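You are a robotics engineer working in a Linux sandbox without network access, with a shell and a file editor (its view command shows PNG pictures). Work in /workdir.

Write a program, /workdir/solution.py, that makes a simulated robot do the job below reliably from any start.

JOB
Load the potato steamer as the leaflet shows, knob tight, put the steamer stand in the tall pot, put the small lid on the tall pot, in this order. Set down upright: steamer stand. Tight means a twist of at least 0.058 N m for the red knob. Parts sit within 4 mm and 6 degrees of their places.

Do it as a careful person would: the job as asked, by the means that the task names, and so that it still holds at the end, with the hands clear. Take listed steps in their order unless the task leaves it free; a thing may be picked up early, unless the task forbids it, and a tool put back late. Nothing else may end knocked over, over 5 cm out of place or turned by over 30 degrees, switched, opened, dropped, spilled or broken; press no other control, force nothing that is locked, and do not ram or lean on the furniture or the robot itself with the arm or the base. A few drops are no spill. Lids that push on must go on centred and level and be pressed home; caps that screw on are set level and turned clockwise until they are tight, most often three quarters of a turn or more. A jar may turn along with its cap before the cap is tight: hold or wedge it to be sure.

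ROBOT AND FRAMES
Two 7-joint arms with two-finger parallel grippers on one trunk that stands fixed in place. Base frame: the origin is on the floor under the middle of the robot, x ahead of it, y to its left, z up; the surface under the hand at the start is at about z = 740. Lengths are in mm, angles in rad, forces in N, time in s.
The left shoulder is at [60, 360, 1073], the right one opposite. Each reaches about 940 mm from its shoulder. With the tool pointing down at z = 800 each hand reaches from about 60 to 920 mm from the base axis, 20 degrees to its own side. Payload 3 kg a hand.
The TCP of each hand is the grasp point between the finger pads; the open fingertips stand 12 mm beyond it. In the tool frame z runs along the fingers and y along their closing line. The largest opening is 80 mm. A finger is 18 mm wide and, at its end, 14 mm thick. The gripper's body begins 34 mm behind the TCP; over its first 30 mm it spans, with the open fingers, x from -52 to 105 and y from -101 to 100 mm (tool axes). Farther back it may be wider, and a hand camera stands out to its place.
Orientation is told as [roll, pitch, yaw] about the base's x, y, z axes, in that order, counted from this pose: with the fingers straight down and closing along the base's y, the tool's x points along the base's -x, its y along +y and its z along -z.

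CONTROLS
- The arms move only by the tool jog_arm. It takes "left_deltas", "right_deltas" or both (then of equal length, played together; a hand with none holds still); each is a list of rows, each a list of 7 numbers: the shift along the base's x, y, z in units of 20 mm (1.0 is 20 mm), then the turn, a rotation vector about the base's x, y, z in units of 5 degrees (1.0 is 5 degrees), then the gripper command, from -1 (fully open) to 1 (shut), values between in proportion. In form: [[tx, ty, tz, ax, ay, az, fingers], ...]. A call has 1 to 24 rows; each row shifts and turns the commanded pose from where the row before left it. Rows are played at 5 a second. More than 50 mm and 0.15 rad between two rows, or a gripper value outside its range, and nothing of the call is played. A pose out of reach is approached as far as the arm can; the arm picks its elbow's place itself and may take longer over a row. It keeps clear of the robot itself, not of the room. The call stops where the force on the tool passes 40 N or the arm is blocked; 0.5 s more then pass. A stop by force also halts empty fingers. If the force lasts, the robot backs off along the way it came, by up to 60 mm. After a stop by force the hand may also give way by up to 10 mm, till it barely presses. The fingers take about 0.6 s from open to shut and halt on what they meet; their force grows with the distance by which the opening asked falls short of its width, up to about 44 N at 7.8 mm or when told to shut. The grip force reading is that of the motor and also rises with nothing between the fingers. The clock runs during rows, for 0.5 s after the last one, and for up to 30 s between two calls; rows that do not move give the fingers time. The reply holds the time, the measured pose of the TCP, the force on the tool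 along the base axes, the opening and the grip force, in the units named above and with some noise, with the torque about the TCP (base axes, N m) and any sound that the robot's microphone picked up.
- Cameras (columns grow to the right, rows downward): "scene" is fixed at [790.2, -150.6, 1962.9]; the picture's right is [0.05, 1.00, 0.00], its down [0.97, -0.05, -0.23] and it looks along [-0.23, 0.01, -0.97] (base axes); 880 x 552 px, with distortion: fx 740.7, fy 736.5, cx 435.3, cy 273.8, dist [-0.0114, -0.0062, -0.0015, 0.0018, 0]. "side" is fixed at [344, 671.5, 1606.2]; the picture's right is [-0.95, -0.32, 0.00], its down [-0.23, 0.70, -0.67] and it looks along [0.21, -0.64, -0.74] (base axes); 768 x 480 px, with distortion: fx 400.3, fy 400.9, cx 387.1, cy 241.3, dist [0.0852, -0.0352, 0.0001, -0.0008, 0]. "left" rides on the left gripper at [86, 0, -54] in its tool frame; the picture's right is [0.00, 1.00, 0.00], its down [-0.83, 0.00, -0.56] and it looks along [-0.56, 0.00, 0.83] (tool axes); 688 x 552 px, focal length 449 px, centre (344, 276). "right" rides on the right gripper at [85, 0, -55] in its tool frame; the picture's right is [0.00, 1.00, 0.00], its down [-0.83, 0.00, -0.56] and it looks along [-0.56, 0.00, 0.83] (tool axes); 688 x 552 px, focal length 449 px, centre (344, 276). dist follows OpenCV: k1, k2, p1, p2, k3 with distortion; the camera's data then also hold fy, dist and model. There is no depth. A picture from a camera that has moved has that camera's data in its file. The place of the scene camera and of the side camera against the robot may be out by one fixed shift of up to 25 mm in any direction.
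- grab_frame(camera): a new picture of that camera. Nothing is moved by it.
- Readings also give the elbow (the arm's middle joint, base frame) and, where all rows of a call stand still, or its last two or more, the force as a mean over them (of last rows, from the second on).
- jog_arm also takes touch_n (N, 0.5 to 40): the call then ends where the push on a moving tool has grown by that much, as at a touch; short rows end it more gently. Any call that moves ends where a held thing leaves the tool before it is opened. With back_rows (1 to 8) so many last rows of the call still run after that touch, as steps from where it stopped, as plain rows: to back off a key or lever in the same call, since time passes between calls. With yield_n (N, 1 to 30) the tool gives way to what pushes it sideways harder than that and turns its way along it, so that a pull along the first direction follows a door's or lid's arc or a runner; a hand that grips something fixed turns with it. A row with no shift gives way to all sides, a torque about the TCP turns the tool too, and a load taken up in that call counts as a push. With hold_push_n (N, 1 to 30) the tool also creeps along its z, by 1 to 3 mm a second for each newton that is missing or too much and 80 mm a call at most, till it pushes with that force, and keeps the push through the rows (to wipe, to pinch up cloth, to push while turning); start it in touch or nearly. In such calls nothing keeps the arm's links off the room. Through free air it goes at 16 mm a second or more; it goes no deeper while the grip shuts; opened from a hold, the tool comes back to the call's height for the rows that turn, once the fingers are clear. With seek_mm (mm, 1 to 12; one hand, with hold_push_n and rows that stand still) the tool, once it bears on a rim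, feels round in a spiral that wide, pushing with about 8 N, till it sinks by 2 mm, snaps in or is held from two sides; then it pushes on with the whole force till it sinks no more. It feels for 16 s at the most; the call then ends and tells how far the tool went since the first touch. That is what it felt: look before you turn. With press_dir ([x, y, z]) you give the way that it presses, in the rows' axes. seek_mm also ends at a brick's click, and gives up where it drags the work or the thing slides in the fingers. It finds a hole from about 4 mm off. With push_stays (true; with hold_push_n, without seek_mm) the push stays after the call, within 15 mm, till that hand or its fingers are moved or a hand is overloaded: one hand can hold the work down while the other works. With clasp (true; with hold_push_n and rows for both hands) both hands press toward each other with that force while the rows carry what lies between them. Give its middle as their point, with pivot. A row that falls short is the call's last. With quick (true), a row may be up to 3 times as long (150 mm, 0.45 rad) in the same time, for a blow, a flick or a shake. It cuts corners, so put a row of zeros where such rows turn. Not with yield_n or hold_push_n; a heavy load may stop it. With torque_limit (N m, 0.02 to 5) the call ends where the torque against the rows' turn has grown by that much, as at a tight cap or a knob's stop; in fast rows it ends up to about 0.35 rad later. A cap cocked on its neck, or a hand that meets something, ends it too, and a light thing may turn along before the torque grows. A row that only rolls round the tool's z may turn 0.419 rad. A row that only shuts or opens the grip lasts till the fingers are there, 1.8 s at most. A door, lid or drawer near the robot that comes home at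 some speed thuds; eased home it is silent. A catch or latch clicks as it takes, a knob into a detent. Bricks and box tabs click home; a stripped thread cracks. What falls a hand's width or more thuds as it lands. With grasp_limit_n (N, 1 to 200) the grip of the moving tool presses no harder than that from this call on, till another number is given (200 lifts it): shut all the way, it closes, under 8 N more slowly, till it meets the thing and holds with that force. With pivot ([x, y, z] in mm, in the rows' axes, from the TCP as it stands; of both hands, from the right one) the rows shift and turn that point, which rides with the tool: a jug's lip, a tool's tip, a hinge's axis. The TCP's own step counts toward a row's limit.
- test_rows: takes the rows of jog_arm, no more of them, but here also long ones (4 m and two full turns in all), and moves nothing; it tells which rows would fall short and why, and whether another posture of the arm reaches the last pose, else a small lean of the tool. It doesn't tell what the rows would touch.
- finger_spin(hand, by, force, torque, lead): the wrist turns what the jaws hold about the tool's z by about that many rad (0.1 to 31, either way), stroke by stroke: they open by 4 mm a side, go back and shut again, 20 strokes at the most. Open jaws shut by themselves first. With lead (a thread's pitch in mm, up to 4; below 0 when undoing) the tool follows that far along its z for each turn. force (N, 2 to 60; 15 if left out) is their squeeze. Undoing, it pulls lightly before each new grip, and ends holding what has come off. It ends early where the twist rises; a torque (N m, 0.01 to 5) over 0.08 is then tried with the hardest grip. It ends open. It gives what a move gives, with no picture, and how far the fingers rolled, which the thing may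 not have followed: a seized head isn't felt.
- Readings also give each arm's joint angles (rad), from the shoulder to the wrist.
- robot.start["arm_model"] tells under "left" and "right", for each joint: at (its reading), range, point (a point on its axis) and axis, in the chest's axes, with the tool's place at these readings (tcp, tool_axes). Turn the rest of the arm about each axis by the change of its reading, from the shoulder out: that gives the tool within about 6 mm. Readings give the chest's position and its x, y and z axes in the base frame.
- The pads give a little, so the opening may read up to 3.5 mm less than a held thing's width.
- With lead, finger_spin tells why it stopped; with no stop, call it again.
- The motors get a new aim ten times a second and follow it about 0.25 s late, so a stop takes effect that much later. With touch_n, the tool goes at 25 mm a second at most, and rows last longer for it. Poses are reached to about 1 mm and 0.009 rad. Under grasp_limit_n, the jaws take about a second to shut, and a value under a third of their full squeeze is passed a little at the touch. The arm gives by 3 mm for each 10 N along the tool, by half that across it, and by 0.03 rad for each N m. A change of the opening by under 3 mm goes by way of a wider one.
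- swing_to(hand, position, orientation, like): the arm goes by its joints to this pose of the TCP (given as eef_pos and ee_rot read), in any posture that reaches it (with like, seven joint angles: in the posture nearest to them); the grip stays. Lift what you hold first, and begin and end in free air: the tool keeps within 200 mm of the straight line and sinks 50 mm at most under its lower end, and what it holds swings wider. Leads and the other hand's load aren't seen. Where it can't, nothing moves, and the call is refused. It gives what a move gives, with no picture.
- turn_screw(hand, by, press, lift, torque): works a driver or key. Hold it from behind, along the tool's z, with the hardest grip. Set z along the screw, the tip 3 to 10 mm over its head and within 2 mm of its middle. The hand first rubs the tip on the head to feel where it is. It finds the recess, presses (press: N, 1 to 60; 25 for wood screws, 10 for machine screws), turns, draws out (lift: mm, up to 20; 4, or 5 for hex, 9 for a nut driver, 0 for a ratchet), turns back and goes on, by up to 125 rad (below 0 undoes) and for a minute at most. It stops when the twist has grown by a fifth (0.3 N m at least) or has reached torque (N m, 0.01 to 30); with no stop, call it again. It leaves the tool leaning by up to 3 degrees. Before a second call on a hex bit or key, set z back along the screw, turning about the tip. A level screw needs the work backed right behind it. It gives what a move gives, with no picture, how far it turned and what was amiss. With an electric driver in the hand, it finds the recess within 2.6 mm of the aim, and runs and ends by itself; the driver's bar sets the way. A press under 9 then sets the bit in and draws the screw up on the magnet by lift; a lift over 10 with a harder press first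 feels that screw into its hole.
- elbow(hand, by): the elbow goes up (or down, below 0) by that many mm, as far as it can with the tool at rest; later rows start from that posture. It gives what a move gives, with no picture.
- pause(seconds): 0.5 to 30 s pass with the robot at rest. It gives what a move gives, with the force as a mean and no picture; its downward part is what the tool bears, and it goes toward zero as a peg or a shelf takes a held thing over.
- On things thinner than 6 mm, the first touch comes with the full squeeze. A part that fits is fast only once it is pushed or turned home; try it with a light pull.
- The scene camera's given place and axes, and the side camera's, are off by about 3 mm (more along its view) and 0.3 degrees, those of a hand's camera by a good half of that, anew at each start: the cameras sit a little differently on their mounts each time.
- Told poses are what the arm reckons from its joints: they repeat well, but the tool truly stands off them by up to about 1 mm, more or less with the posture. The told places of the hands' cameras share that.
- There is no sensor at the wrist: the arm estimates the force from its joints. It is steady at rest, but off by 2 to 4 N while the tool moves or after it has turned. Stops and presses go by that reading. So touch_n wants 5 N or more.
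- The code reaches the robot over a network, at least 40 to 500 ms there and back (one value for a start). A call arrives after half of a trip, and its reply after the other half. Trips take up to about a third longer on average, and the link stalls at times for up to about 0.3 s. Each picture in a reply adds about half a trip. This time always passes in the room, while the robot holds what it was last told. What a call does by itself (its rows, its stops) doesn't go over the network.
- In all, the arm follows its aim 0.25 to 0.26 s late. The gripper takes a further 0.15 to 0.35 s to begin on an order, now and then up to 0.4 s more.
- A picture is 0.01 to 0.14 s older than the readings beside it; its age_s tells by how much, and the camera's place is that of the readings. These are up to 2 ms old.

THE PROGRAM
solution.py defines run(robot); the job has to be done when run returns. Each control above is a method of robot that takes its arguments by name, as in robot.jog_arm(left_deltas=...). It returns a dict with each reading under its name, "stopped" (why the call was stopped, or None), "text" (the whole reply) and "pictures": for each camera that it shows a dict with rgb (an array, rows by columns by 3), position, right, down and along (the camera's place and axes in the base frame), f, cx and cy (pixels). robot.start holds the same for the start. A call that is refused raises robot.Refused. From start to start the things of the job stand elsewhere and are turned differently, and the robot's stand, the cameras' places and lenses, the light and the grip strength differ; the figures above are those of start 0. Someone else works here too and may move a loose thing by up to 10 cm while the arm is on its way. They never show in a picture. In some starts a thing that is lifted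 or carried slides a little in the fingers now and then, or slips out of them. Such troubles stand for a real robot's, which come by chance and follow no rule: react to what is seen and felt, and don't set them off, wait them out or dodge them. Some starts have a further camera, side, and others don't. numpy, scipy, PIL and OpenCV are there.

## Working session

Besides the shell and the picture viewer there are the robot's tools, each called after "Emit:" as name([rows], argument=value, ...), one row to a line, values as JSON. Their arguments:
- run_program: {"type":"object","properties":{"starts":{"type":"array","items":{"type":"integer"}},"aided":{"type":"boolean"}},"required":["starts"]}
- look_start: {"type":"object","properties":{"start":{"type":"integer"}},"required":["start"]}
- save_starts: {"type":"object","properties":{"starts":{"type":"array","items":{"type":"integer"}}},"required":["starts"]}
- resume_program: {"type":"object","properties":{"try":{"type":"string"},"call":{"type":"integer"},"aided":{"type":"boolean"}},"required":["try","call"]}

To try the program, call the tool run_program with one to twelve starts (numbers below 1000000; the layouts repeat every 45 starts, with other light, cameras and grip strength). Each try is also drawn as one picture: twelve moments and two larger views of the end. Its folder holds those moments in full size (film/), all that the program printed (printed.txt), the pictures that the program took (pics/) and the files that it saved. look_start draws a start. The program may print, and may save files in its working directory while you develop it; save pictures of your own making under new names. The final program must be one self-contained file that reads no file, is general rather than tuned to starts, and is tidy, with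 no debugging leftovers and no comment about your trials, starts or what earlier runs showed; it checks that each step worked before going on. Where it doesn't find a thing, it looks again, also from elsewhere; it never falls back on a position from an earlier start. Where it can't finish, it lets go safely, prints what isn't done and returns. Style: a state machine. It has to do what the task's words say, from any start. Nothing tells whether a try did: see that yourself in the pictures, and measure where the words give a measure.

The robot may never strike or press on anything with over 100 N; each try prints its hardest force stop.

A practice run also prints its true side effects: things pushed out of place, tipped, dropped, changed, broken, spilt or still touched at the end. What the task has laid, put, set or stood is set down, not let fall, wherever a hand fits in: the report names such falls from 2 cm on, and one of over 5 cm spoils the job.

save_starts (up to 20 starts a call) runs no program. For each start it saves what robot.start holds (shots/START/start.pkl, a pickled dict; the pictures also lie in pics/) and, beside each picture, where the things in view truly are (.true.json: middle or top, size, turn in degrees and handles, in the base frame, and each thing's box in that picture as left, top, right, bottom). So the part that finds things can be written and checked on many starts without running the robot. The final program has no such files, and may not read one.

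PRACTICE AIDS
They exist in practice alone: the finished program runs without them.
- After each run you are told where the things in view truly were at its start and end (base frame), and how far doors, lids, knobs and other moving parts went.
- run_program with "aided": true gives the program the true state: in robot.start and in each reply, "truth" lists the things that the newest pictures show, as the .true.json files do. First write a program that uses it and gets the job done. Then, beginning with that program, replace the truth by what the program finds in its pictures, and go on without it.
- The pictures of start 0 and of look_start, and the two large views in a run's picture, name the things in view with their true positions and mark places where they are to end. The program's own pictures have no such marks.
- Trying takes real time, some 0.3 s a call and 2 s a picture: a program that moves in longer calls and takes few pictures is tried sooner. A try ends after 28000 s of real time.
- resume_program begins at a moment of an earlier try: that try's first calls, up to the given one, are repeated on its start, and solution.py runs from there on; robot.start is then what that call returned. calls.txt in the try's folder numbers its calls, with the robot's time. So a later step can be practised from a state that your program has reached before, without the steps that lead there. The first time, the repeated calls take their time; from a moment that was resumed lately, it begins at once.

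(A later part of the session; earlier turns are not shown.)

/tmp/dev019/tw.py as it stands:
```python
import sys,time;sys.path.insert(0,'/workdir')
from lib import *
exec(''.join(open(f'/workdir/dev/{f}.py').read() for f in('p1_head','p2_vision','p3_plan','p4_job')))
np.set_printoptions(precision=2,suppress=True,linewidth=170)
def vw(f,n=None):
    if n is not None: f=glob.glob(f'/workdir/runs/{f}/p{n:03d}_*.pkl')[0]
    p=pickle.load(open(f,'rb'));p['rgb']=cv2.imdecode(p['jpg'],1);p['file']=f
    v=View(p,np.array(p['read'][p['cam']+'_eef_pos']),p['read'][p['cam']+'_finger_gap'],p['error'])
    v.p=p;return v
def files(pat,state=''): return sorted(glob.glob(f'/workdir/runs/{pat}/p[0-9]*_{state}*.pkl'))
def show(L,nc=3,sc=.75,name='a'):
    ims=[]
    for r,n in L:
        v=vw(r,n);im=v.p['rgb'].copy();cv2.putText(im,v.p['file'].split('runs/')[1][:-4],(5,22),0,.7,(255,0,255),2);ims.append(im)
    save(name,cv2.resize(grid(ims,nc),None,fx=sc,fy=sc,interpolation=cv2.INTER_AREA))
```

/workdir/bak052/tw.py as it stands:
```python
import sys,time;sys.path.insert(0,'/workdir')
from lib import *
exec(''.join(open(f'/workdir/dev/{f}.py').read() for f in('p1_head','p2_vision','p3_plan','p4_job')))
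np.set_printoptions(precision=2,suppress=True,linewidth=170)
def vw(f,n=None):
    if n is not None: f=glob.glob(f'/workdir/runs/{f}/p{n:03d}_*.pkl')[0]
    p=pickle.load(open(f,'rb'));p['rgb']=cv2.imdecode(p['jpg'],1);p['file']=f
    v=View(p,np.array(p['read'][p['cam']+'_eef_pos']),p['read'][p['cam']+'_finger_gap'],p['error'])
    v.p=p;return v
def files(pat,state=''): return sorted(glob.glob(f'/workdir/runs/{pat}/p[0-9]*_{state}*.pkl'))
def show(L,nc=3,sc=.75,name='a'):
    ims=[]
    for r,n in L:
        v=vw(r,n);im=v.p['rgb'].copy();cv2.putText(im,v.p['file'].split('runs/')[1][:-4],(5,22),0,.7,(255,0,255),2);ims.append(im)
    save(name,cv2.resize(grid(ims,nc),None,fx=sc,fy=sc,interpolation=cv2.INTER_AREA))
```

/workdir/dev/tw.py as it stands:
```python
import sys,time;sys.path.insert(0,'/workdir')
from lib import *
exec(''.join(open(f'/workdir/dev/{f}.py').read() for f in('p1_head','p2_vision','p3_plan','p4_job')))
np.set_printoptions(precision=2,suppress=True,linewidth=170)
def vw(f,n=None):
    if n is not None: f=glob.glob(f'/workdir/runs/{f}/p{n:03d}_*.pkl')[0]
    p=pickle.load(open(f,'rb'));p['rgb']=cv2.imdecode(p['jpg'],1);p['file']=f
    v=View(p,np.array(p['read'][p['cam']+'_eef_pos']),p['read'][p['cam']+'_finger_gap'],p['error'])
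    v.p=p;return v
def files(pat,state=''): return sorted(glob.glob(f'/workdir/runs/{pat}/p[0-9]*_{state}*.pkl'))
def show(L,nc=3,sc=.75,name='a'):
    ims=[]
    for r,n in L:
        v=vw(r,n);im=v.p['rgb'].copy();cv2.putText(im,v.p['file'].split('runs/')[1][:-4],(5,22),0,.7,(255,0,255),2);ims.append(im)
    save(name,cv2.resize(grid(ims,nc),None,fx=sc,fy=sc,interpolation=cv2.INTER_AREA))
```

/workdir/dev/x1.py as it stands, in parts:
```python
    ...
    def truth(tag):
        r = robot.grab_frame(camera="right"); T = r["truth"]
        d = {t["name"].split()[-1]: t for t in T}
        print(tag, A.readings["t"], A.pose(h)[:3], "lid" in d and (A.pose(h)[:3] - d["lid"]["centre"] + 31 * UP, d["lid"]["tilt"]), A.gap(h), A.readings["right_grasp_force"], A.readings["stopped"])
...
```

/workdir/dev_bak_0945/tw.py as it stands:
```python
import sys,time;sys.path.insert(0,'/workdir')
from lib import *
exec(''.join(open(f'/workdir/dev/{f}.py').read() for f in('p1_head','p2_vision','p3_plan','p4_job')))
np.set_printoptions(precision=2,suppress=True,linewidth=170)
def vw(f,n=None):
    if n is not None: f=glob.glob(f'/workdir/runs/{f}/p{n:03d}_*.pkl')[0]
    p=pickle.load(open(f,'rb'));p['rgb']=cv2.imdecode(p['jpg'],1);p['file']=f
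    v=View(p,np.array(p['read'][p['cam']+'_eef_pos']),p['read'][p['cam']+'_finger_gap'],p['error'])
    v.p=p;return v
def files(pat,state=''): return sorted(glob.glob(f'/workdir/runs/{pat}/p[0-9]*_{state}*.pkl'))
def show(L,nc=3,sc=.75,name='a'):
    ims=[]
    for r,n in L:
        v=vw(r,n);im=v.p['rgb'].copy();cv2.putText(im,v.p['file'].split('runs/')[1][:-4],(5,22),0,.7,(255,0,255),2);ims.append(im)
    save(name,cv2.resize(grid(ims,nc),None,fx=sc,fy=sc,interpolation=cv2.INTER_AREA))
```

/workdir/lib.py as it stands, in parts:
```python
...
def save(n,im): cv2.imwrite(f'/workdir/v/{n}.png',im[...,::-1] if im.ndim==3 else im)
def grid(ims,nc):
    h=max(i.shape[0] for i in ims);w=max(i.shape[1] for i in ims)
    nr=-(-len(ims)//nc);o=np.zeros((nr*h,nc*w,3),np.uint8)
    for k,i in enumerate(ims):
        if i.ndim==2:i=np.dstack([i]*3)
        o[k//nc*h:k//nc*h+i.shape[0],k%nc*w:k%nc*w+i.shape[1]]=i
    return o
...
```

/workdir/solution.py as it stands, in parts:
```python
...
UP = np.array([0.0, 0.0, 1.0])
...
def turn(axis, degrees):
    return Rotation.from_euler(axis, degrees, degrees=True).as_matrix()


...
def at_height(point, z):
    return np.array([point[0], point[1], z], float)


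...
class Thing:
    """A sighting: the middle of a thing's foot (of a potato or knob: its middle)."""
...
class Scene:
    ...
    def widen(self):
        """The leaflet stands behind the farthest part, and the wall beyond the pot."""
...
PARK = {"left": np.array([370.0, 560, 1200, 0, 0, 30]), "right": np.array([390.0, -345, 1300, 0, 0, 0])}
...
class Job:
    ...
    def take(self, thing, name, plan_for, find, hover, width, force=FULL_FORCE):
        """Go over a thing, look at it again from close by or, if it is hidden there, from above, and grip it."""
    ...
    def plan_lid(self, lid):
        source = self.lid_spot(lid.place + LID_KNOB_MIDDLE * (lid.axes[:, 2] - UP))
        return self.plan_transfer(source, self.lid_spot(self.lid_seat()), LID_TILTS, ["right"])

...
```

```bash
cd /workdir && ls shots | wc -l && ls shots/0 shots/0/pics && cat lib.py | head -40
```

```text
50
shots/0:
pics
start.pkl

shots/0/pics:
000_left.json
000_left.png
000_left.true.json
000_right.json
000_right.png
000_right.true.json
000_scene.json
000_scene.png
000_scene.true.json
000_side.json
000_side.png
000_side.true.json
import pickle,json,glob,numpy as np,cv2,os
def load(s): return pickle.load(open(f'/workdir/shots/{s}/start.pkl','rb'))
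def truth(s):
    out=[]
    for f in sorted(glob.glob(f'/workdir/shots/{s}/pics/*.true.json')):
        for t in json.load(open(f))['things']:
            if not any(t['name']==o['name'] and t['centre']==o['centre'] for o in out): out.append(t)
    return out
def save(n,im): cv2.imwrite(f'/workdir/v/{n}.png',im[...,::-1] if im.ndim==3 else im)
def grid(ims,nc):
    h=max(i.shape[0] for i in ims);w=max(i.shape[1] for i in ims)
    nr=-(-len(ims)//nc);o=np.zeros((nr*h,nc*w,3),np.uint8)
    for k,i in enumerate(ims):
        if i.ndim==2:i=np.dstack([i]*3)
        o[k//nc*h:k//nc*h+i.shape[0],k%nc*w:k%nc*w+i.shape[1]]=i
    return o
def pics(run):
    fs=sorted(glob.glob(f'/workdir/runs/{run}'+('' if '_' in run else '*')+'/p[0-9]*.pkl'))
    return [dict(pickle.load(open(f,'rb')),file=f) for f in fs]
def proj(p,X):
    d=np.asarray(X,float)-p['position']; z=d@p['along']
    return np.stack([p['cx']+p['f']*(d@p['right'])/z,p['cy']+p.get('fy',p['f'])*(d@p['down'])/z],-1)
def plane(p,o,ex,ey,half,res):
    a=np.arange(-half,half+1e-6,res); U,V=np.meshgrid(a,a)
    uv=proj(p,np.array(o,float)+U[...,None]*np.array(ex)+V[...,None]*np.array(ey)).astype(np.float32)
    return cv2.remap(p['rgb'],uv[...,0],uv[...,1],cv2.INTER_CUBIC)
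def ruled(im,half,res,st=10):
    im=im.copy();o=im.copy()
    for a in np.arange(-(half//st)*st,half+1,st):
        k=int(round((a+half)/res)); c=(0,255,0) if a%(5*st)==0 else (0,200,255)
        cv2.line(o,(k,0),(k,9999),c,1);cv2.line(o,(0,k),(9999,k),c,1)
        cv2.putText(im,str(int(a)),(k+1,10),0,.33,(255,0,255));cv2.putText(im,str(int(a)),(0,k-1),0,.33,(255,0,255))
    return cv2.addWeighted(im,.75,o,.25,0)
```

```bash
cd /workdir && cat > dev/t81.py <<'E'
exec(open('/workdir/dev/tw.py').read())
class R: start={}
out=[]
for s in range(45):
    T={t['name']:t for t in truth(s)}
    if not {'small lid','tall pot','steamer stand'}<=set(T): print(s,'missing'); continue
    j=Job(R()); sc=j.scene; j.arms.pose=lambda h:PARK[h]
    yaw=[v for k,v in T['tall pot'].items() if k in('turn','yaw','turn_deg','turned')][0]
    sc.pot=Thing(at_height(T['tall pot']['centre'],740),axes=turn('z',yaw)); sc.lid=Thing(at_height(T['small lid']['centre'],740))
    sc.stand=Thing(at_height(T['steamer stand']['centre'],740)); sc.plates=[Thing(at_height(t['centre'],744)) for t in truth(s) if t['name']=='steaming plate']; sc.widen(); sc.plates=[]
    sc.stand=Thing(sc.pot.place+4*UP); sc.tiers=3; sc.knob_set=True
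    r=[]
    for LID_KNOB_MIDDLE in (59,53):
        p=j.plan_lid(sc.lid); r.append('%.1f(%d)'%(p.cost,p.take[4]))
    out.append(f'{s}:'+'>'.join(r))
print('  '.join(out))
E
python dev/t81.py; cp solution.py final_v4.py
```

```text
0:0.2(10)>0.2(10)  1:0.2(10)>0.2(10)  2:0.2(10)>0.3(10)  3:0.3(-10)>0.4(-10)  4:0.2(10)>0.2(10)  5:0.6(-10)>0.6(-10)  6:0.2(10)>0.2(10)  7:0.5(-10)>0.5(-10)  8:0.5(-10)>0.5(-10)  9:0.3(10)>0.4(10)  10:0.0(0)>0.0(0)  11:0.0(0)>0.1(0)  12:0.2(10)>0.2(10)  13:0.2(10)>0.2(10)  14:0.2(10)>0.2(10)  15:0.0(0)>0.1(0)  16:0.2(0)>0.2(10)  17:0.2(0)>0.2(0)  18:0.2(10)>0.2(10)  19:0.0(0)>0.1(0)  20:0.1(0)>0.1(0)  21:0.2(10)>0.2(10)  22:0.0(0)>0.0(0)  23:0.2(0)>0.2(0)  24:0.3(10)>0.3(10)  25:0.6(-10)>0.6(-10)  26:0.1(0)>0.1(0)  27:0.5(-10)>0.5(-10)  28:0.2(10)>0.2(10)  29:0.4(-10)>0.4(-10)  30:0.2(0)>0.2(0)  31:0.2(10)>0.2(10)  32:0.2(0)>0.2(0)  33:0.2(10)>0.2(10)  34:0.2(10)>0.2(10)  35:0.0(0)>0.0(0)  36:0.2(10)>0.2(10)  37:0.2(10)>0.2(10)  38:1.1(-20)>1.1(-20)  39:0.2(10)>0.2(10)  40:1.0(-10)>1.0(-10)  41:1.7(-20)>1.7(-20)  42:0.2(0)>0.2(10)  43:0.0(0)>0.1(0)  44:0.4(-10)>0.4(-10)
```

```bash
cd /workdir && cmp solution.py final_v4.py && wc -l solution.py && grep -nE "pickle|open\(|truth|RESUME|imwrite" solution.py; ls runs | sed 's/.*start//' | sort -n | uniq | tr '\n' ' '
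```

```text
1847 solution.py
0 1 2 3 4 5 6 7 8 9 10 11 12 13 14 15 16 17 18 19 20 22 26 27 30 31 32 33 34 35 36 37 38 39 40 41 42 43 44 85 86 131 136 176 185 231 279 325 381 427 473 519 565 611 658 900 947 994 1043 1091 1137 1183 1244 1353 1402 1454 1512 1545 1626 1680 1726 1772 1818 1864 1910 1956 2002 2049 2251 2299 2347 2395 2443 2498 2545 2702 2750 2798 2847 2895 2943 2992 3043 4527 4536 4537 4538 4539 4540 4541 4542 4543 4544 4590 4591 4592 4593 4594 4595 4596 4597 4598 4599 4600 4601 4602 4603 4604 4605 4606 4607 4640 
```

Emit:
run_program(starts=[4608,4609,4610,4611,4612,4613,4614,4615,4616,4646])

```text
start 4608: the program ran to its end; ended at 825 s after 444 calls; force stops 0; side effects: none; picture: runs/056_start4608/film.png
truly, at the start (base frame, mm): steamer stand middle [545.0, 10.0, 819.0], turned -90.0 degrees; steaming plate middle [463.0, 375.0, 765.0], turned -91.0 degrees; scrubbed potato middle [438.0, -41.0, 754.0], turned 128.0 degrees; scrubbed potato middle [361.0, -82.0, 754.0], turned -173.0 degrees; scrubbed potato middle [358.0, -326.0, 754.0], turned 67.0 degrees; steaming plate middle [460.0, 205.0, 765.0], turned -91.0 degrees; scrubbed potato middle [529.0, -237.0, 758.0], turned -102.0 degrees; scrubbed potato middle [374.0, 54.0, 754.0], turned -171.0 degrees; scrubbed potato middle [443.0, 28.0, 754.0], turned -142.0 degrees; steaming plate middle [638.0, 314.0, 765.0], turned 93.0 degrees; scrubbed potato middle [512.0, -123.0, 758.0], turned 12.0 degrees; scrubbed potato middle [685.0, -44.0, 754.0], turned 97.0 degrees; scrubbed potato middle [470.0, -279.0, 754.0], turned 149.0 degrees; red knob middle [689.0, 18.0, 753.0], turned -31.0 degrees; tall pot middle [531.0, -469.0, 824.0], turned 19.0 degrees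; small lid middle [670.0, -190.0, 771.0], turned -90.0 degrees
truly, at the end (base frame, mm): steamer stand middle [530.0, -468.0, 823.0], turned -123.0 degrees; steaming plate middle [531.0, -468.0, 869.0], turned 175.0 degrees; scrubbed potato middle [527.0, -511.0, 864.0], turned 92.0 degrees; scrubbed potato middle [495.0, -442.0, 864.0], turned 144.0 degrees; scrubbed potato middle [495.0, -444.0, 781.0], turned 153.0 degrees; steaming plate middle [531.0, -468.0, 785.0], turned 178.0 degrees; scrubbed potato middle [570.0, -448.0, 864.0], turned -141.0 degrees; scrubbed potato middle [531.0, -510.0, 823.0], turned 155.0 degrees; scrubbed potato middle [570.0, -448.0, 781.0], turned -174.0 degrees; steaming plate middle [531.0, -468.0, 827.0], turned 59.0 degrees; scrubbed potato middle [495.0, -445.0, 823.0], turned -12.0 degrees; scrubbed potato middle [529.0, -512.0, 781.0], turned 63.0 degrees; scrubbed potato middle [570.0, -448.0, 823.0], turned 114.0 degrees; red knob middle [530.0, -468.0, 903.0], turned 130.0 degrees; tall pot middle [531.0, -469.0, 824.0], turned 19.0 degrees; small lid middle [533.0, -469.0, 932.0], turned -90.0 degrees
The knob is tight, with a twist of about 0.17 N m.
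The steamer is loaded and in the pot, and the lid is on.

start 4609: the program ran to its end; ended at 894 s after 458 calls; force stops 0; side effects: none; picture: runs/056_start4609/film.png
truly, at the start (base frame, mm): steamer stand middle [671.0, 7.0, 819.0], turned -77.0 degrees; steaming plate middle [560.0, 365.0, 765.0], turned -90.0 degrees; scrubbed potato middle [577.0, -107.0, 758.0], turned -7.0 degrees; scrubbed potato middle [511.0, -175.0, 758.0], turned 136.0 degrees; scrubbed potato middle [524.0, 24.0, 754.0], turned 25.0 degrees; steaming plate middle [560.0, 195.0, 765.0], turned -90.0 degrees; scrubbed potato middle [547.0, -45.0, 754.0], turned 50.0 degrees; scrubbed potato middle [563.0, -176.0, 758.0], turned -83.0 degrees; scrubbed potato middle [514.0, -240.0, 758.0], turned -116.0 degrees; steaming plate middle [738.0, 319.0, 765.0], turned 94.0 degrees; scrubbed potato middle [464.0, -14.0, 754.0], turned 39.0 degrees; scrubbed potato middle [588.0, -239.0, 758.0], turned 32.0 degrees; scrubbed potato middle [472.0, -301.0, 754.0], turned -8.0 degrees; red knob middle [680.0, 173.0, 757.0], turned -62.0 degrees; tall pot middle [667.0, -435.0, 824.0], turned -69.0 degrees; small lid middle [770.0, -190.0, 771.0], turned -90.0 degrees
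truly, at the end (base frame, mm): steamer stand middle [667.0, -435.0, 823.0], turned -100.0 degrees; steaming plate middle [666.0, -434.0, 869.0], turned -49.0 degrees; scrubbed potato middle [626.0, -419.0, 780.0], turned 9.0 degrees; scrubbed potato middle [675.0, -476.0, 822.0], turned 61.0 degrees; scrubbed potato middle [701.0, -407.0, 823.0], turned 71.0 degrees; steaming plate middle [666.0, -434.0, 785.0], turned -49.0 degrees; scrubbed potato middle [700.0, -406.0, 781.0], turned 31.0 degrees; scrubbed potato middle [675.0, -476.0, 864.0], turned -129.0 degrees; scrubbed potato middle [628.0, -419.0, 822.0], turned -80.0 degrees; steaming plate middle [666.0, -434.0, 827.0], turned 71.0 degrees; scrubbed potato middle [697.0, -405.0, 864.0], turned 62.0 degrees; scrubbed potato middle [628.0, -421.0, 864.0], turned 70.0 degrees; red knob middle [667.0, -435.0, 903.0], turned -130.0 degrees; tall pot middle [667.0, -435.0, 824.0], turned -69.0 degrees; small lid middle [668.0, -434.0, 932.0], turned -90.0 degrees
The knob is tight, with a twist of about 0.28 N m.
The steamer is loaded and in the pot, and the lid is on.

start 4610: the program ran to its end; ended at 1122 s after 572 calls; force stops 0; side effects: none; picture: runs/056_start4610/film.png
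truly, at the start (base frame, mm): steamer stand middle [671.0, 52.0, 819.0], turned -85.0 degrees; steaming plate middle [540.0, 417.0, 766.0], turned -10.0 degrees; scrubbed potato middle [493.0, -97.0, 758.0], turned -158.0 degrees; scrubbed potato middle [608.0, -186.0, 758.0], turned 43.0 degrees; scrubbed potato middle [508.0, -177.0, 758.0], turned -176.0 degrees; steaming plate middle [569.0, 228.0, 765.0], turned -86.0 degrees; scrubbed potato middle [463.0, -285.0, 754.0], turned -93.0 degrees; scrubbed potato middle [560.0, -125.0, 758.0], turned -82.0 degrees; scrubbed potato middle [779.0, 68.0, 754.0], turned 71.0 degrees; steaming plate middle [740.0, 373.0, 766.0], turned -76.0 degrees; scrubbed potato middle [477.0, -3.0, 754.0], turned 44.0 degrees; scrubbed potato middle [548.0, 9.0, 754.0], turned -116.0 degrees; scrubbed potato middle [546.0, 92.0, 754.0], turned 71.0 degrees; red knob middle [773.0, 11.0, 753.0], turned 106.0 degrees; tall pot middle [608.0, -395.0, 824.0], turned -7.0 degrees; small lid middle [770.0, -140.0, 771.0], turned -90.0 degrees
truly, at the end (base frame, mm): steamer stand middle [607.0, -395.0, 823.0], turned -116.0 degrees; steaming plate middle [606.0, -395.0, 869.0], turned -62.0 degrees; scrubbed potato middle [606.0, -438.0, 864.0], turned 111.0 degrees; scrubbed potato middle [647.0, -376.0, 822.0], turned 91.0 degrees; scrubbed potato middle [604.0, -439.0, 823.0], turned 52.0 degrees; steaming plate middle [607.0, -395.0, 785.0], turned -62.0 degrees; scrubbed potato middle [572.0, -375.0, 781.0], turned 17.0 degrees; scrubbed potato middle [645.0, -376.0, 864.0], turned -119.0 degrees; scrubbed potato middle [606.0, -438.0, 781.0], turned 118.0 degrees; steaming plate middle [606.0, -395.0, 827.0], turned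 58.0 degrees; scrubbed potato middle [569.0, -371.0, 864.0], turned 19.0 degrees; scrubbed potato middle [572.0, -375.0, 823.0], turned -167.0 degrees; scrubbed potato middle [645.0, -376.0, 781.0], turned 49.0 degrees; red knob middle [607.0, -395.0, 903.0], turned -34.0 degrees; tall pot middle [608.0, -395.0, 824.0], turned -7.0 degrees; small lid middle [607.0, -395.0, 932.0], turned -90.0 degrees
Could not put the plate on the rod: the thing slipped out of the fingers.
Could not put the plate on the rod: the thing slipped out of the fingers.
The knob is tight, with a twist of about 0.14 N m.
The steamer is loaded and in the pot, and the lid is on.

start 4611: the program ran to its end; ended at 1076 s after 584 calls; force stops 0; side effects: none; picture: runs/056_start4611/film.png
truly, at the start (base frame, mm): steamer stand middle [553.0, 62.0, 819.0], turned -91.0 degrees; steaming plate middle [469.0, 423.0, 765.0], turned -97.0 degrees; scrubbed potato middle [376.0, 38.0, 754.0], turned 32.0 degrees; scrubbed potato middle [396.0, -127.0, 758.0], turned 63.0 degrees; scrubbed potato middle [471.0, -234.0, 754.0], turned -163.0 degrees; steaming plate middle [561.0, 230.0, 765.0], turned -3.0 degrees; scrubbed potato middle [457.0, -6.0, 754.0], turned -88.0 degrees; scrubbed potato middle [693.0, -291.0, 754.0], turned 176.0 degrees; scrubbed potato middle [396.0, -188.0, 758.0], turned 86.0 degrees; steaming plate middle [627.0, 404.0, 765.0], turned -97.0 degrees; scrubbed potato middle [444.0, 85.0, 754.0], turned -46.0 degrees; scrubbed potato middle [663.0, 7.0, 754.0], turned 45.0 degrees; scrubbed potato middle [503.0, -128.0, 758.0], turned 172.0 degrees; red knob middle [668.0, 208.0, 757.0], turned 69.0 degrees; tall pot middle [507.0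, -426.0, 824.0], turned 72.0 degrees; small lid middle [670.0, -140.0, 771.0], turned -90.0 degrees
truly, at the end (base frame, mm): steamer stand middle [506.0, -426.0, 823.0], turned -122.0 degrees; steaming plate middle [506.0, -426.0, 869.0], turned 175.0 degrees; scrubbed potato middle [545.0, -405.0, 864.0], turned 31.0 degrees; scrubbed potato middle [471.0, -401.0, 823.0], turned 151.0 degrees; scrubbed potato middle [471.0, -399.0, 864.0], turned -157.0 degrees; steaming plate middle [506.0, -426.0, 785.0], turned -64.0 degrees; scrubbed potato middle [501.0, -469.0, 823.0], turned -119.0 degrees; scrubbed potato middle [504.0, -467.0, 864.0], turned 144.0 degrees; scrubbed potato middle [470.0, -401.0, 781.0], turned 134.0 degrees; steaming plate middle [506.0, -426.0, 827.0], turned 176.0 degrees; scrubbed potato middle [545.0, -406.0, 781.0], turned -88.0 degrees; scrubbed potato middle [501.0, -469.0, 781.0], turned 13.0 degrees; scrubbed potato middle [546.0, -408.0, 823.0], turned 138.0 degrees; red knob middle [506.0, -426.0, 903.0], turned 14.0 degrees; tall pot middle [507.0, -426.0, 824.0], turned 72.0 degrees; small lid middle [509.0, -426.0, 932.0], turned -90.0 degrees
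Could not take a potato: the fingers met something beside the potato.
Could not set the knob on the rod: the knob does not go onto the rod.
The knob is tight, with a twist of about 0.12 N m.
The steamer is loaded and in the pot, and the lid is on.

start 4612: the program ran to its end; ended at 854 s after 454 calls; force stops 0; side effects: none; picture: runs/056_start4612/film.png
truly, at the start (base frame, mm): steamer stand middle [658.0, 24.0, 819.0], turned -84.0 degrees; steaming plate middle [539.0, 399.0, 765.0], turned 35.0 degrees; scrubbed potato middle [785.0, 44.0, 754.0], turned 9.0 degrees; scrubbed potato middle [477.0, -19.0, 754.0], turned -178.0 degrees; scrubbed potato middle [471.0, -363.0, 754.0], turned -135.0 degrees; steaming plate middle [567.0, 203.0, 765.0], turned -92.0 degrees; scrubbed potato middle [558.0, -165.0, 758.0], turned 80.0 degrees; scrubbed potato middle [518.0, 66.0, 754.0], turned -77.0 degrees; scrubbed potato middle [492.0, -214.0, 758.0], turned -61.0 degrees; steaming plate middle [733.0, 367.0, 765.0], turned -92.0 degrees; scrubbed potato middle [556.0, -32.0, 754.0], turned -9.0 degrees; scrubbed potato middle [763.0, -15.0, 754.0], turned -85.0 degrees; scrubbed potato middle [618.0, -199.0, 758.0], turned -20.0 degrees; red knob middle [714.0, 151.0, 757.0], turned 7.0 degrees; tall pot middle [698.0, -458.0, 824.0], turned 42.0 degrees; small lid middle [770.0, -190.0, 771.0], turned -90.0 degrees
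truly, at the end (base frame, mm): steamer stand middle [697.0, -458.0, 823.0], turned -118.0 degrees; steaming plate middle [697.0, -457.0, 869.0], turned 58.0 degrees; scrubbed potato middle [695.0, -500.0, 781.0], turned 25.0 degrees; scrubbed potato middle [734.0, -436.0, 823.0], turned -171.0 degrees; scrubbed potato middle [733.0, -438.0, 781.0], turned -83.0 degrees; steaming plate middle [696.0, -458.0, 785.0], turned -62.0 degrees; scrubbed potato middle [696.0, -499.0, 864.0], turned 3.0 degrees; scrubbed potato middle [660.0, -436.0, 823.0], turned -90.0 degrees; scrubbed potato middle [735.0, -437.0, 864.0], turned -96.0 degrees; steaming plate middle [696.0, -458.0, 827.0], turned 179.0 degrees; scrubbed potato middle [695.0, -500.0, 823.0], turned -33.0 degrees; scrubbed potato middle [659.0, -434.0, 781.0], turned -159.0 degrees; scrubbed potato middle [661.0, -435.0, 864.0], turned -55.0 degrees; red knob middle [697.0, -458.0, 903.0], turned 54.0 degrees; tall pot middle [698.0, -458.0, 824.0], turned 42.0 degrees; small lid middle [698.0, -457.0, 932.0], turned -90.0 degrees
The knob is tight, with a twist of about 0.13 N m.
The steamer is loaded and in the pot, and the lid is on.

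start 4613: the program ran to its end; ended at 875 s after 434 calls; force stops 0; side effects: none; picture: runs/056_start4613/film.png
truly, at the start (base frame, mm): steamer stand middle [678.0, 64.0, 819.0], turned 87.0 degrees; steaming plate middle [508.0, 424.0, 765.0], turned -89.0 degrees; scrubbed potato middle [527.0, -114.0, 758.0], turned 132.0 degrees; scrubbed potato middle [431.0, 81.0, 754.0], turned -89.0 degrees; scrubbed potato middle [431.0, 28.0, 754.0], turned 76.0 degrees; steaming plate middle [511.0, 254.0, 765.0], turned -89.0 degrees; scrubbed potato middle [560.0, -237.0, 754.0], turned 93.0 degrees; scrubbed potato middle [428.0, -262.0, 754.0], turned 77.0 degrees; scrubbed potato middle [456.0, -148.0, 758.0], turned -148.0 degrees; steaming plate middle [687.0, 399.0, 765.0], turned -8.0 degrees; scrubbed potato middle [449.0, -324.0, 754.0], turned -79.0 degrees; scrubbed potato middle [577.0, 11.0, 754.0], turned -132.0 degrees; scrubbed potato middle [401.0, -48.0, 754.0], turned 92.0 degrees; red knob middle [497.0, 123.0, 753.0], turned 165.0 degrees; tall pot middle [589.0, -418.0, 824.0], turned 177.0 degrees; small lid middle [727.0, -143.0, 771.0], turned -90.0 degrees
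truly, at the end (base frame, mm): steamer stand middle [588.0, -418.0, 823.0], turned 105.0 degrees; steaming plate middle [588.0, -418.0, 869.0], turned -15.0 degrees; scrubbed potato middle [597.0, -375.0, 823.0], turned 150.0 degrees; scrubbed potato middle [618.0, -447.0, 781.0], turned -120.0 degrees; scrubbed potato middle [547.0, -431.0, 864.0], turned 160.0 degrees; steaming plate middle [588.0, -418.0, 785.0], turned -13.0 degrees; scrubbed potato middle [597.0, -378.0, 781.0], turned 100.0 degrees; scrubbed potato middle [618.0, -449.0, 823.0], turned 15.0 degrees; scrubbed potato middle [599.0, -374.0, 864.0], turned -122.0 degrees; steaming plate middle [587.0, -418.0, 827.0], turned -13.0 degrees; scrubbed potato middle [547.0, -428.0, 781.0], turned -27.0 degrees; scrubbed potato middle [546.0, -430.0, 823.0], turned -134.0 degrees; scrubbed potato middle [617.0, -448.0, 864.0], turned 50.0 degrees; red knob middle [588.0, -418.0, 903.0], turned -25.0 degrees; tall pot middle [589.0, -418.0, 824.0], turned 177.0 degrees; small lid middle [589.0, -418.0, 932.0], turned -90.0 degrees
The knob is tight, with a twist of about 0.14 N m.
The steamer is loaded and in the pot, and the lid is on.

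start 4614: the program ran to its end; ended at 1027 s after 481 calls; force stops 0; side effects: none; picture: runs/056_start4614/film.png
truly, at the start (base frame, mm): steamer stand middle [495.0, 24.0, 819.0], turned -90.0 degrees; steaming plate middle [390.0, 375.0, 765.0], turned -90.0 degrees; scrubbed potato middle [432.0, -123.0, 758.0], turned 92.0 degrees; scrubbed potato middle [338.0, -4.0, 754.0], turned 171.0 degrees; scrubbed potato middle [392.0, -54.0, 754.0], turned -104.0 degrees; steaming plate middle [391.0, 205.0, 765.0], turned -90.0 degrees; scrubbed potato middle [313.0, -59.0, 754.0], turned 101.0 degrees; scrubbed potato middle [478.0, -169.0, 758.0], turned 111.0 degrees; scrubbed potato middle [380.0, -234.0, 758.0], turned 164.0 degrees; steaming plate middle [550.0, 376.0, 765.0], turned -90.0 degrees; scrubbed potato middle [657.0, 68.0, 754.0], turned 89.0 degrees; scrubbed potato middle [594.0, -50.0, 754.0], turned 71.0 degrees; scrubbed potato middle [313.0, -310.0, 754.0], turned -173.0 degrees; red knob middle [591.0, 38.0, 753.0], turned -58.0 degrees; tall pot middle [520.0, -435.0, 824.0], turned -178.0 degrees; small lid middle [620.0, -190.0, 771.0], turned -90.0 degrees
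truly, at the end (base frame, mm): steamer stand middle [520.0, -434.0, 823.0], turned -112.0 degrees; steaming plate middle [519.0, -434.0, 869.0], turned -171.0 degrees; scrubbed potato middle [554.0, -408.0, 781.0], turned 90.0 degrees; scrubbed potato middle [480.0, -418.0, 864.0], turned 158.0 degrees; scrubbed potato middle [525.0, -477.0, 822.0], turned -126.0 degrees; steaming plate middle [520.0, -434.0, 785.0], turned -171.0 degrees; scrubbed potato middle [555.0, -408.0, 823.0], turned 76.0 degrees; scrubbed potato middle [478.0, -415.0, 823.0], turned -141.0 degrees; scrubbed potato middle [552.0, -406.0, 864.0], turned 142.0 degrees; steaming plate middle [519.0, -434.0, 827.0], turned -174.0 degrees; scrubbed potato middle [527.0, -477.0, 781.0], turned 67.0 degrees; scrubbed potato middle [526.0, -477.0, 864.0], turned 59.0 degrees; scrubbed potato middle [478.0, -418.0, 781.0], turned -95.0 degrees; red knob middle [520.0, -434.0, 903.0], turned 77.0 degrees; tall pot middle [520.0, -435.0, 824.0], turned -178.0 degrees; small lid middle [520.0, -434.0, 932.0], turned -90.0 degrees
The knob is tight, with a twist of about 0.26 N m.
The steamer is loaded and in the pot, and the lid is on.

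start 4615: the program ran to its end; ended at 979 s after 492 calls; force stops 0; side effects: none; picture: runs/056_start4615/film.png
truly, at the start (base frame, mm): steamer stand middle [695.0, 60.0, 819.0], turned -90.0 degrees; steaming plate middle [584.0, 432.0, 765.0], turned 1.0 degrees; scrubbed potato middle [790.0, 18.0, 754.0], turned 172.0 degrees; scrubbed potato middle [601.0, 46.0, 754.0], turned -103.0 degrees; scrubbed potato middle [562.0, 108.0, 754.0], turned -100.0 degrees; steaming plate middle [610.0, 245.0, 765.0], turned -90.0 degrees; scrubbed potato middle [541.0, -6.0, 754.0], turned -170.0 degrees; scrubbed potato middle [819.0, 98.0, 754.0], turned -138.0 degrees; scrubbed potato middle [616.0, -190.0, 758.0], turned 84.0 degrees; steaming plate middle [776.0, 310.0, 765.0], turned -1.0 degrees; scrubbed potato middle [666.0, -115.0, 758.0], turned 176.0 degrees; scrubbed potato middle [606.0, -60.0, 758.0], turned -125.0 degrees; scrubbed potato middle [508.0, -207.0, 754.0], turned -171.0 degrees; red knob middle [504.0, 305.0, 753.0], turned 177.0 degrees; tall pot middle [673.0, -398.0, 824.0], turned 61.0 degrees; small lid middle [820.0, -140.0, 771.0], turned -90.0 degrees
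truly, at the end (base frame, mm): steamer stand middle [672.0, -400.0, 823.0], turned -68.0 degrees; steaming plate middle [672.0, -400.0, 869.0], turned -7.0 degrees; scrubbed potato middle [632.0, -417.0, 781.0], turned 156.0 degrees; scrubbed potato middle [706.0, -428.0, 781.0], turned -12.0 degrees; scrubbed potato middle [632.0, -416.0, 823.0], turned -68.0 degrees; steaming plate middle [672.0, -400.0, 785.0], turned -8.0 degrees; scrubbed potato middle [678.0, -358.0, 823.0], turned -17.0 degrees; scrubbed potato middle [679.0, -359.0, 781.0], turned -176.0 degrees; scrubbed potato middle [633.0, -416.0, 864.0], turned 157.0 degrees; steaming plate middle [672.0, -400.0, 827.0], turned -7.0 degrees; scrubbed potato middle [706.0, -426.0, 864.0], turned 127.0 degrees; scrubbed potato middle [705.0, -424.0, 822.0], turned -123.0 degrees; scrubbed potato middle [679.0, -357.0, 864.0], turned -148.0 degrees; red knob middle [672.0, -400.0, 903.0], turned -162.0 degrees; tall pot middle [673.0, -398.0, 824.0], turned 61.0 degrees; small lid middle [673.0, -398.0, 932.0], turned -40.0 degrees
Could not shift a potato to the middle of its cup: the fingers shut to 0 mm, not 31 mm.
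The knob is tight, with a twist of about 0.34 N m.
The steamer is loaded and in the pot, and the lid is on.

start 4616: the program ran to its end; ended at 897 s after 450 calls; force stops 0; side effects: none; picture: runs/056_start4616/film.png
truly, at the start (base frame, mm): steamer stand middle [645.0, 60.0, 819.0], turned -90.0 degrees; steaming plate middle [547.0, 422.0, 765.0], turned -90.0 degrees; scrubbed potato middle [542.0, 9.0, 754.0], turned -7.0 degrees; scrubbed potato middle [514.0, -91.0, 758.0], turned 20.0 degrees; scrubbed potato middle [455.0, -303.0, 754.0], turned 21.0 degrees; steaming plate middle [597.0, 238.0, 765.0], turned 114.0 degrees; scrubbed potato middle [481.0, 0.0, 754.0], turned -16.0 degrees; scrubbed potato middle [518.0, 76.0, 754.0], turned -5.0 degrees; scrubbed potato middle [783.0, 48.0, 754.0], turned -45.0 degrees; steaming plate middle [707.0, 423.0, 765.0], turned -90.0 degrees; scrubbed potato middle [799.0, -12.0, 754.0], turned 73.0 degrees; scrubbed potato middle [602.0, -126.0, 758.0], turned 130.0 degrees; scrubbed potato middle [512.0, -202.0, 758.0], turned 18.0 degrees; red knob middle [747.0, 125.0, 753.0], turned 122.0 degrees; tall pot middle [633.0, -347.0, 824.0], turned -89.0 degrees; small lid middle [770.0, -140.0, 771.0], turned -90.0 degrees
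truly, at the end (base frame, mm): steamer stand middle [630.0, -346.0, 823.0], turned -145.0 degrees; steaming plate middle [631.0, -346.0, 869.0], turned -81.0 degrees; scrubbed potato middle [613.0, -387.0, 823.0], turned -52.0 degrees; scrubbed potato middle [674.0, -342.0, 823.0], turned 32.0 degrees; scrubbed potato middle [673.0, -341.0, 781.0], turned -14.0 degrees; steaming plate middle [631.0, -346.0, 785.0], turned 37.0 degrees; scrubbed potato middle [674.0, -340.0, 864.0], turned -53.0 degrees; scrubbed potato middle [604.0, -313.0, 823.0], turned -61.0 degrees; scrubbed potato middle [606.0, -311.0, 780.0], turned -147.0 degrees; steaming plate middle [631.0, -346.0, 827.0], turned 157.0 degrees; scrubbed potato middle [614.0, -386.0, 781.0], turned 149.0 degrees; scrubbed potato middle [614.0, -383.0, 865.0], turned 28.0 degrees; scrubbed potato middle [603.0, -310.0, 865.0], turned 17.0 degrees; red knob middle [630.0, -346.0, 903.0], turned 58.0 degrees; tall pot middle [633.0, -347.0, 824.0], turned -89.0 degrees; small lid middle [633.0, -347.0, 932.0], turned -90.0 degrees
The knob is tight, with a twist of about 0.19 N m.
The steamer is loaded and in the pot, and the lid is on.

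start 4646: the program ran to its end; ended at 958 s after 484 calls; force stops 0; side effects: none; picture: runs/056_start4646/film.png
truly, at the start (base frame, mm): steamer stand middle [589.0, 89.0, 819.0], turned -178.0 degrees; steaming plate middle [542.0, 428.0, 765.0], turned -90.0 degrees; scrubbed potato middle [627.0, -18.0, 754.0], turned -159.0 degrees; scrubbed potato middle [608.0, -144.0, 758.0], turned -160.0 degrees; scrubbed potato middle [476.0, 5.0, 754.0], turned -174.0 degrees; steaming plate middle [542.0, 258.0, 765.0], turned -90.0 degrees; scrubbed potato middle [494.0, -65.0, 758.0], turned 36.0 degrees; scrubbed potato middle [468.0, -288.0, 754.0], turned 49.0 degrees; scrubbed potato middle [560.0, -270.0, 754.0], turned 123.0 degrees; steaming plate middle [702.0, 428.0, 765.0], turned -90.0 degrees; scrubbed potato middle [534.0, -183.0, 758.0], turned 66.0 degrees; scrubbed potato middle [798.0, 108.0, 754.0], turned 163.0 degrees; scrubbed potato middle [666.0, -298.0, 754.0], turned -62.0 degrees; red knob middle [743.0, 247.0, 757.0], turned 88.0 degrees; tall pot middle [641.0, -450.0, 824.0], turned -96.0 degrees; small lid middle [770.0, -140.0, 771.0], turned -90.0 degrees
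truly, at the end (base frame, mm): steamer stand middle [640.0, -450.0, 823.0], turned 153.0 degrees; steaming plate middle [640.0, -451.0, 827.0], turned -180.0 degrees; scrubbed potato middle [677.0, -428.0, 823.0], turned -89.0 degrees; scrubbed potato middle [603.0, -430.0, 781.0], turned -89.0 degrees; scrubbed potato middle [603.0, -430.0, 864.0], turned 159.0 degrees; steaming plate middle [641.0, -450.0, 785.0], turned -177.0 degrees; scrubbed potato middle [644.0, -494.0, 781.0], turned 7.0 degrees; scrubbed potato middle [677.0, -427.0, 864.0], turned 110.0 degrees; scrubbed potato middle [603.0, -429.0, 823.0], turned -177.0 degrees; steaming plate middle [641.0, -451.0, 869.0], turned -178.0 degrees; scrubbed potato middle [640.0, -495.0, 823.0], turned -62.0 degrees; scrubbed potato middle [676.0, -427.0, 781.0], turned 7.0 degrees; scrubbed potato middle [642.0, -493.0, 864.0], turned -151.0 degrees; red knob middle [640.0, -450.0, 903.0], turned 29.0 degrees; tall pot middle [641.0, -450.0, 824.0], turned -96.0 degrees; small lid middle [642.0, -451.0, 932.0], turned -89.0 degrees
Could not take a potato: the fingers met something beside the potato.
The knob is tight, with a twist of about 0.15 N m.
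The steamer is loaded and in the pot, and the lid is on.
```

```bash
cd /workdir && cat dev/chk.py && python dev/chk.py <<'E'
4608|531 -468 178 495 -444 570 -448 529 -512|531 -468 59 531 -510 495 -445 570 -448|531 -468 175 527 -511 495 -442 570 -448
4609|666 -434 -49 626 -419 700 -406|666 -434 71 675 -476 701 -407 628 -419|666 -434 -49 675 -476 697 -405 628 -421
4610|607 -395 -62 572 -375 606 -438 645 -376|606 -395 58 647 -376 604 -439 572 -375|606 -395 -62 606 -438 645 -376 569 -371
4611|506 -426 -64 470 -401 545 -406 501 -469|506 -426 176 471 -401 501 -469 546 -408|506 -426 175 545 -405 471 -399 504 -467
4612|696 -458 -62 695 -500 733 -438 659 -434|696 -458 179 734 -436 660 -436 695 -500|697 -457 58 696 -499 735 -437 661 -435
4613|588 -418 -13 618 -447 597 -378 547 -428|587 -418 -13 597 -375 618 -449 546 -430|588 -418 -15 547 -431 599 -374 617 -448
4614|520 -434 -171 554 -408 527 -477 478 -418|519 -434 -174 525 -477 555 -408 478 -415|519 -434 -171 480 -418 552 -406 526 -477
4615|672 -400 -8 632 -417 706 -428 679 -359|672 -400 -7 632 -416 678 -358 705 -424|672 -400 -7 633 -416 706 -426 679 -357
4616|631 -346 37 673 -341 606 -311 614 -386|631 -346 157 613 -387 674 -342 604 -313|631 -346 -81 674 -340 614 -383 603 -310
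4646|641 -450 -177 603 -430 644 -494 676 -427|640 -451 -180 677 -428 603 -429 640 -495|641 -451 -178 603 -430 677 -427 642 -493
E
cat dev/sb.py; python dev/sb.py 056_start4610 056_start4611 056_start4615 056_start4646
```

```text
import sys,numpy as np
for l in sys.stdin:
    name,*tiers=l.split('|'); o=[];ys=[]
    for t in tiers:
        v=np.array(t.split(),float); a=np.radians(v[2]+90+np.array([0,120,240])); C=v[:2]+43*np.c_[np.cos(a),np.sin(a)]
        D=np.linalg.norm(C[:,None]-v[3:].reshape(3,2),axis=2); o+=list(D.min(1)); ys.append(v[2])
    print(name,'worst potato %.1f mm'%max(o),'plate twist %.0f deg'%max(abs((a-b+60)%120-60) for a in ys for b in ys))
4608 worst potato 1.8 mm plate twist 4 deg
import sys;sys.path.insert(0,'/workdir')
from lib import *
ims=[]
for r in sys.argv[1:]:
    fs=sorted(glob.glob(f'/workdir/runs/{r}/pics/*.png'))[4:]; J=[json.load(open(f[:-3]+'json')) for f in fs]
    isS=[j['position'][2]>1195 and abs(j['right'][1]-1)<.01 for j in J]
    for i in range(12,len(fs)-4):
        if all(isS[i:i+4]) and not isS[i-1]:
            p=np.array(J[i-1]['position'])[:2]; k=min(range(i,i+8),key=lambda k:np.linalg.norm(np.array(J[k]['position'])[:2]+(60,0)-p))
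            for n in(i-2,i-1,k):
                im=cv2.imread(fs[n])[...,::-1].copy(); cv2.putText(im,r[9:]+' '+os.path.basename(fs[n])+str([int(x) for x in J[n]['position']]),(5,25),0,.8,(255,0,255),2); ims.append(im)
save('a',cv2.resize(grid(ims,3),None,fx=.5,fy=.5,interpolation=cv2.INTER_AREA))Traceback (most recent call last):
  File "/workdir/dev/chk.py", line 6, in <module>
    D=np.linalg.norm(C[:,None]-v[3:].reshape(3,2),axis=2); o+=list(D.min(1)); ys.append(v[2])
                               ~~~~~~~~~~~~~^^^^^
ValueError: cannot reshape array of size 4 into shape (3,2)
```

View /workdir/runs/056_start4609/film.png

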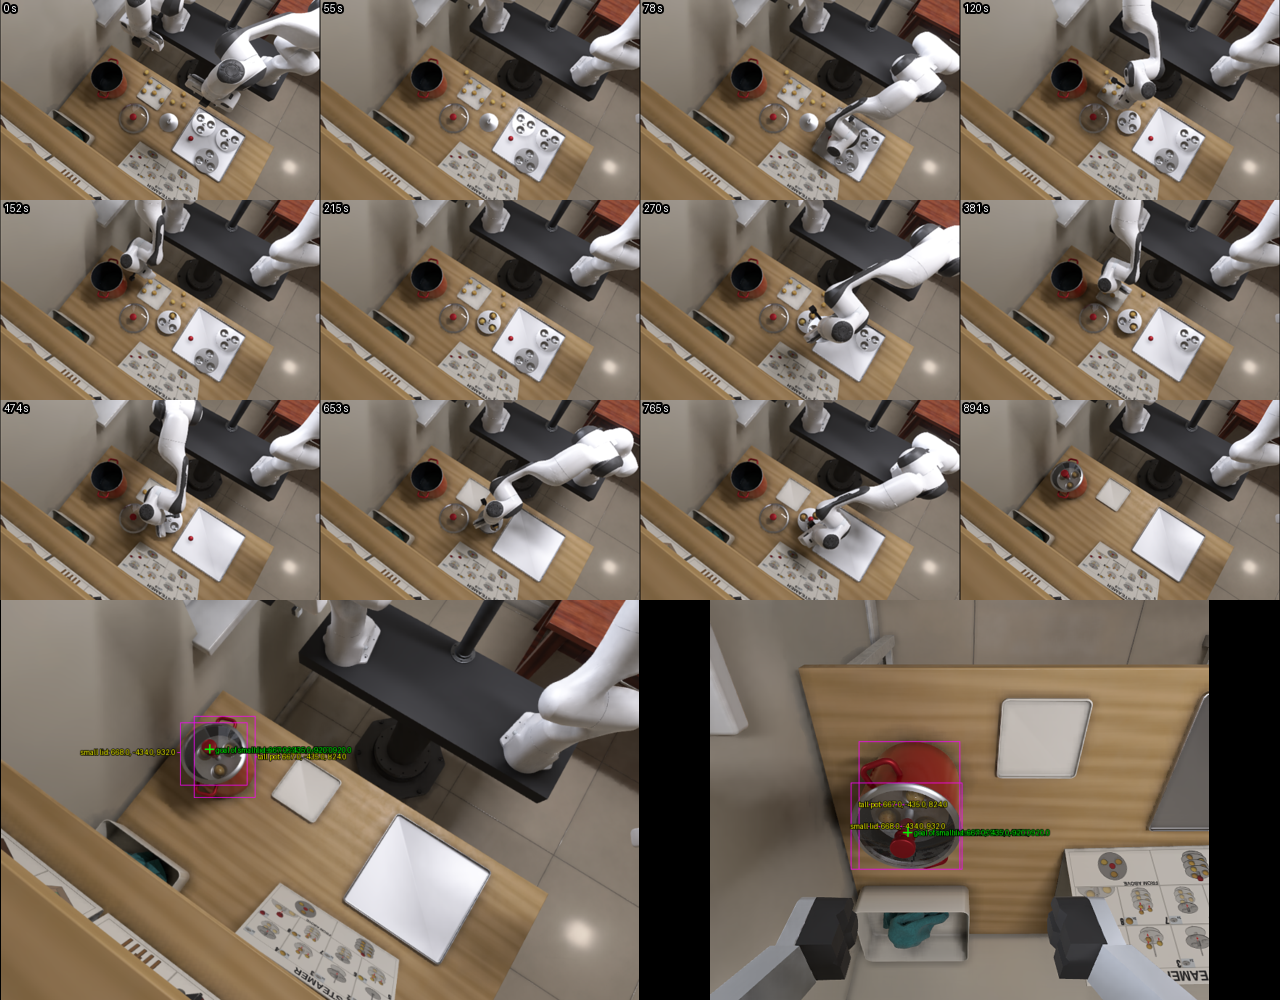

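```bash
cd /workdir && sed -i 's/reshape(3,2),axis=2); o+=list(D.min(1))/reshape(-1,2),axis=2); o+=list(D.min(0))/' dev/chk.py && python dev/chk.py <<'E'
4608|531 -468 178 495 -444 570 -448 529 -512|531 -468 59 531 -510 495 -445 570 -448|531 -468 175 527 -511 495 -442 570 -448
4609|666 -434 -49 626 -419 700 -406|666 -434 71 675 -476 701 -407 628 -419|666 -434 -49 675 -476 697 -405 628 -421
4610|607 -395 -62 572 -375 606 -438 645 -376|606 -395 58 647 -376 604 -439 572 -375|606 -395 -62 606 -438 645 -376 569 -371
4611|506 -426 -64 470 -401 545 -406 501 -469|506 -426 176 471 -401 501 -469 546 -408|506 -426 175 545 -405 471 -399 504 -467
4612|696 -458 -62 695 -500 733 -438 659 -434|696 -458 179 734 -436 660 -436 695 -500|697 -457 58 696 -499 735 -437 661 -435
4613|588 -418 -13 618 -447 597 -378 547 -428|587 -418 -13 597 -375 618 -449 546 -430|588 -418 -15 547 -431 599 -374 617 -448
4614|520 -434 -171 554 -408 527 -477 478 -418|519 -434 -174 525 -477 555 -408 478 -415|519 -434 -171 480 -418 552 -406 526 -477
4615|672 -400 -8 632 -417 706 -428 679 -359|672 -400 -7 632 -416 678 -358 705 -424|672 -400 -7 633 -416 706 -426 679 -357
4616|631 -346 37 673 -341 606 -311 614 -386|631 -346 157 613 -387 674 -342 604 -313|631 -346 -81 674 -340 614 -383 603 -310
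4646|641 -450 -177 603 -430 644 -494 676 -427|640 -451 -180 677 -428 603 -429 640 -495|641 -451 -178 603 -430 677 -427 642 -493
E
python dev/sb.py 056_start4610 056_start4611 056_start4615 056_start4646
python - <<'E'
import sys;sys.path.insert(0,'/workdir')
from lib import *
fs=sorted(glob.glob('/workdir/runs/056_start4609/pics/*.png'))
sel=fs[24:30]+fs[-9:]
ims=[]
for f in sel:
    im=cv2.imread(f)[...,::-1].copy(); cv2.putText(im,os.path.basename(f),(5,25),0,.9,(255,0,255),2); ims.append(im)
save('b',cv2.resize(grid(ims,5),None,fx=.55,fy=.55,interpolation=cv2.INTER_AREA))
E
```

```text
4608 worst potato 1.8 mm plate twist 4 deg
4609 worst potato 2.8 mm plate twist 0 deg
4610 worst potato 3.7 mm plate twist 0 deg
4611 worst potato 2.8 mm plate twist 1 deg
4612 worst potato 1.3 mm plate twist 1 deg
4613 worst potato 2.6 mm plate twist 2 deg
4614 worst potato 2.3 mm plate twist 3 deg
4615 worst potato 2.3 mm plate twist 1 deg
4616 worst potato 3.5 mm plate twist 2 deg
4646 worst potato 1.5 mm plate twist 3 deg
```

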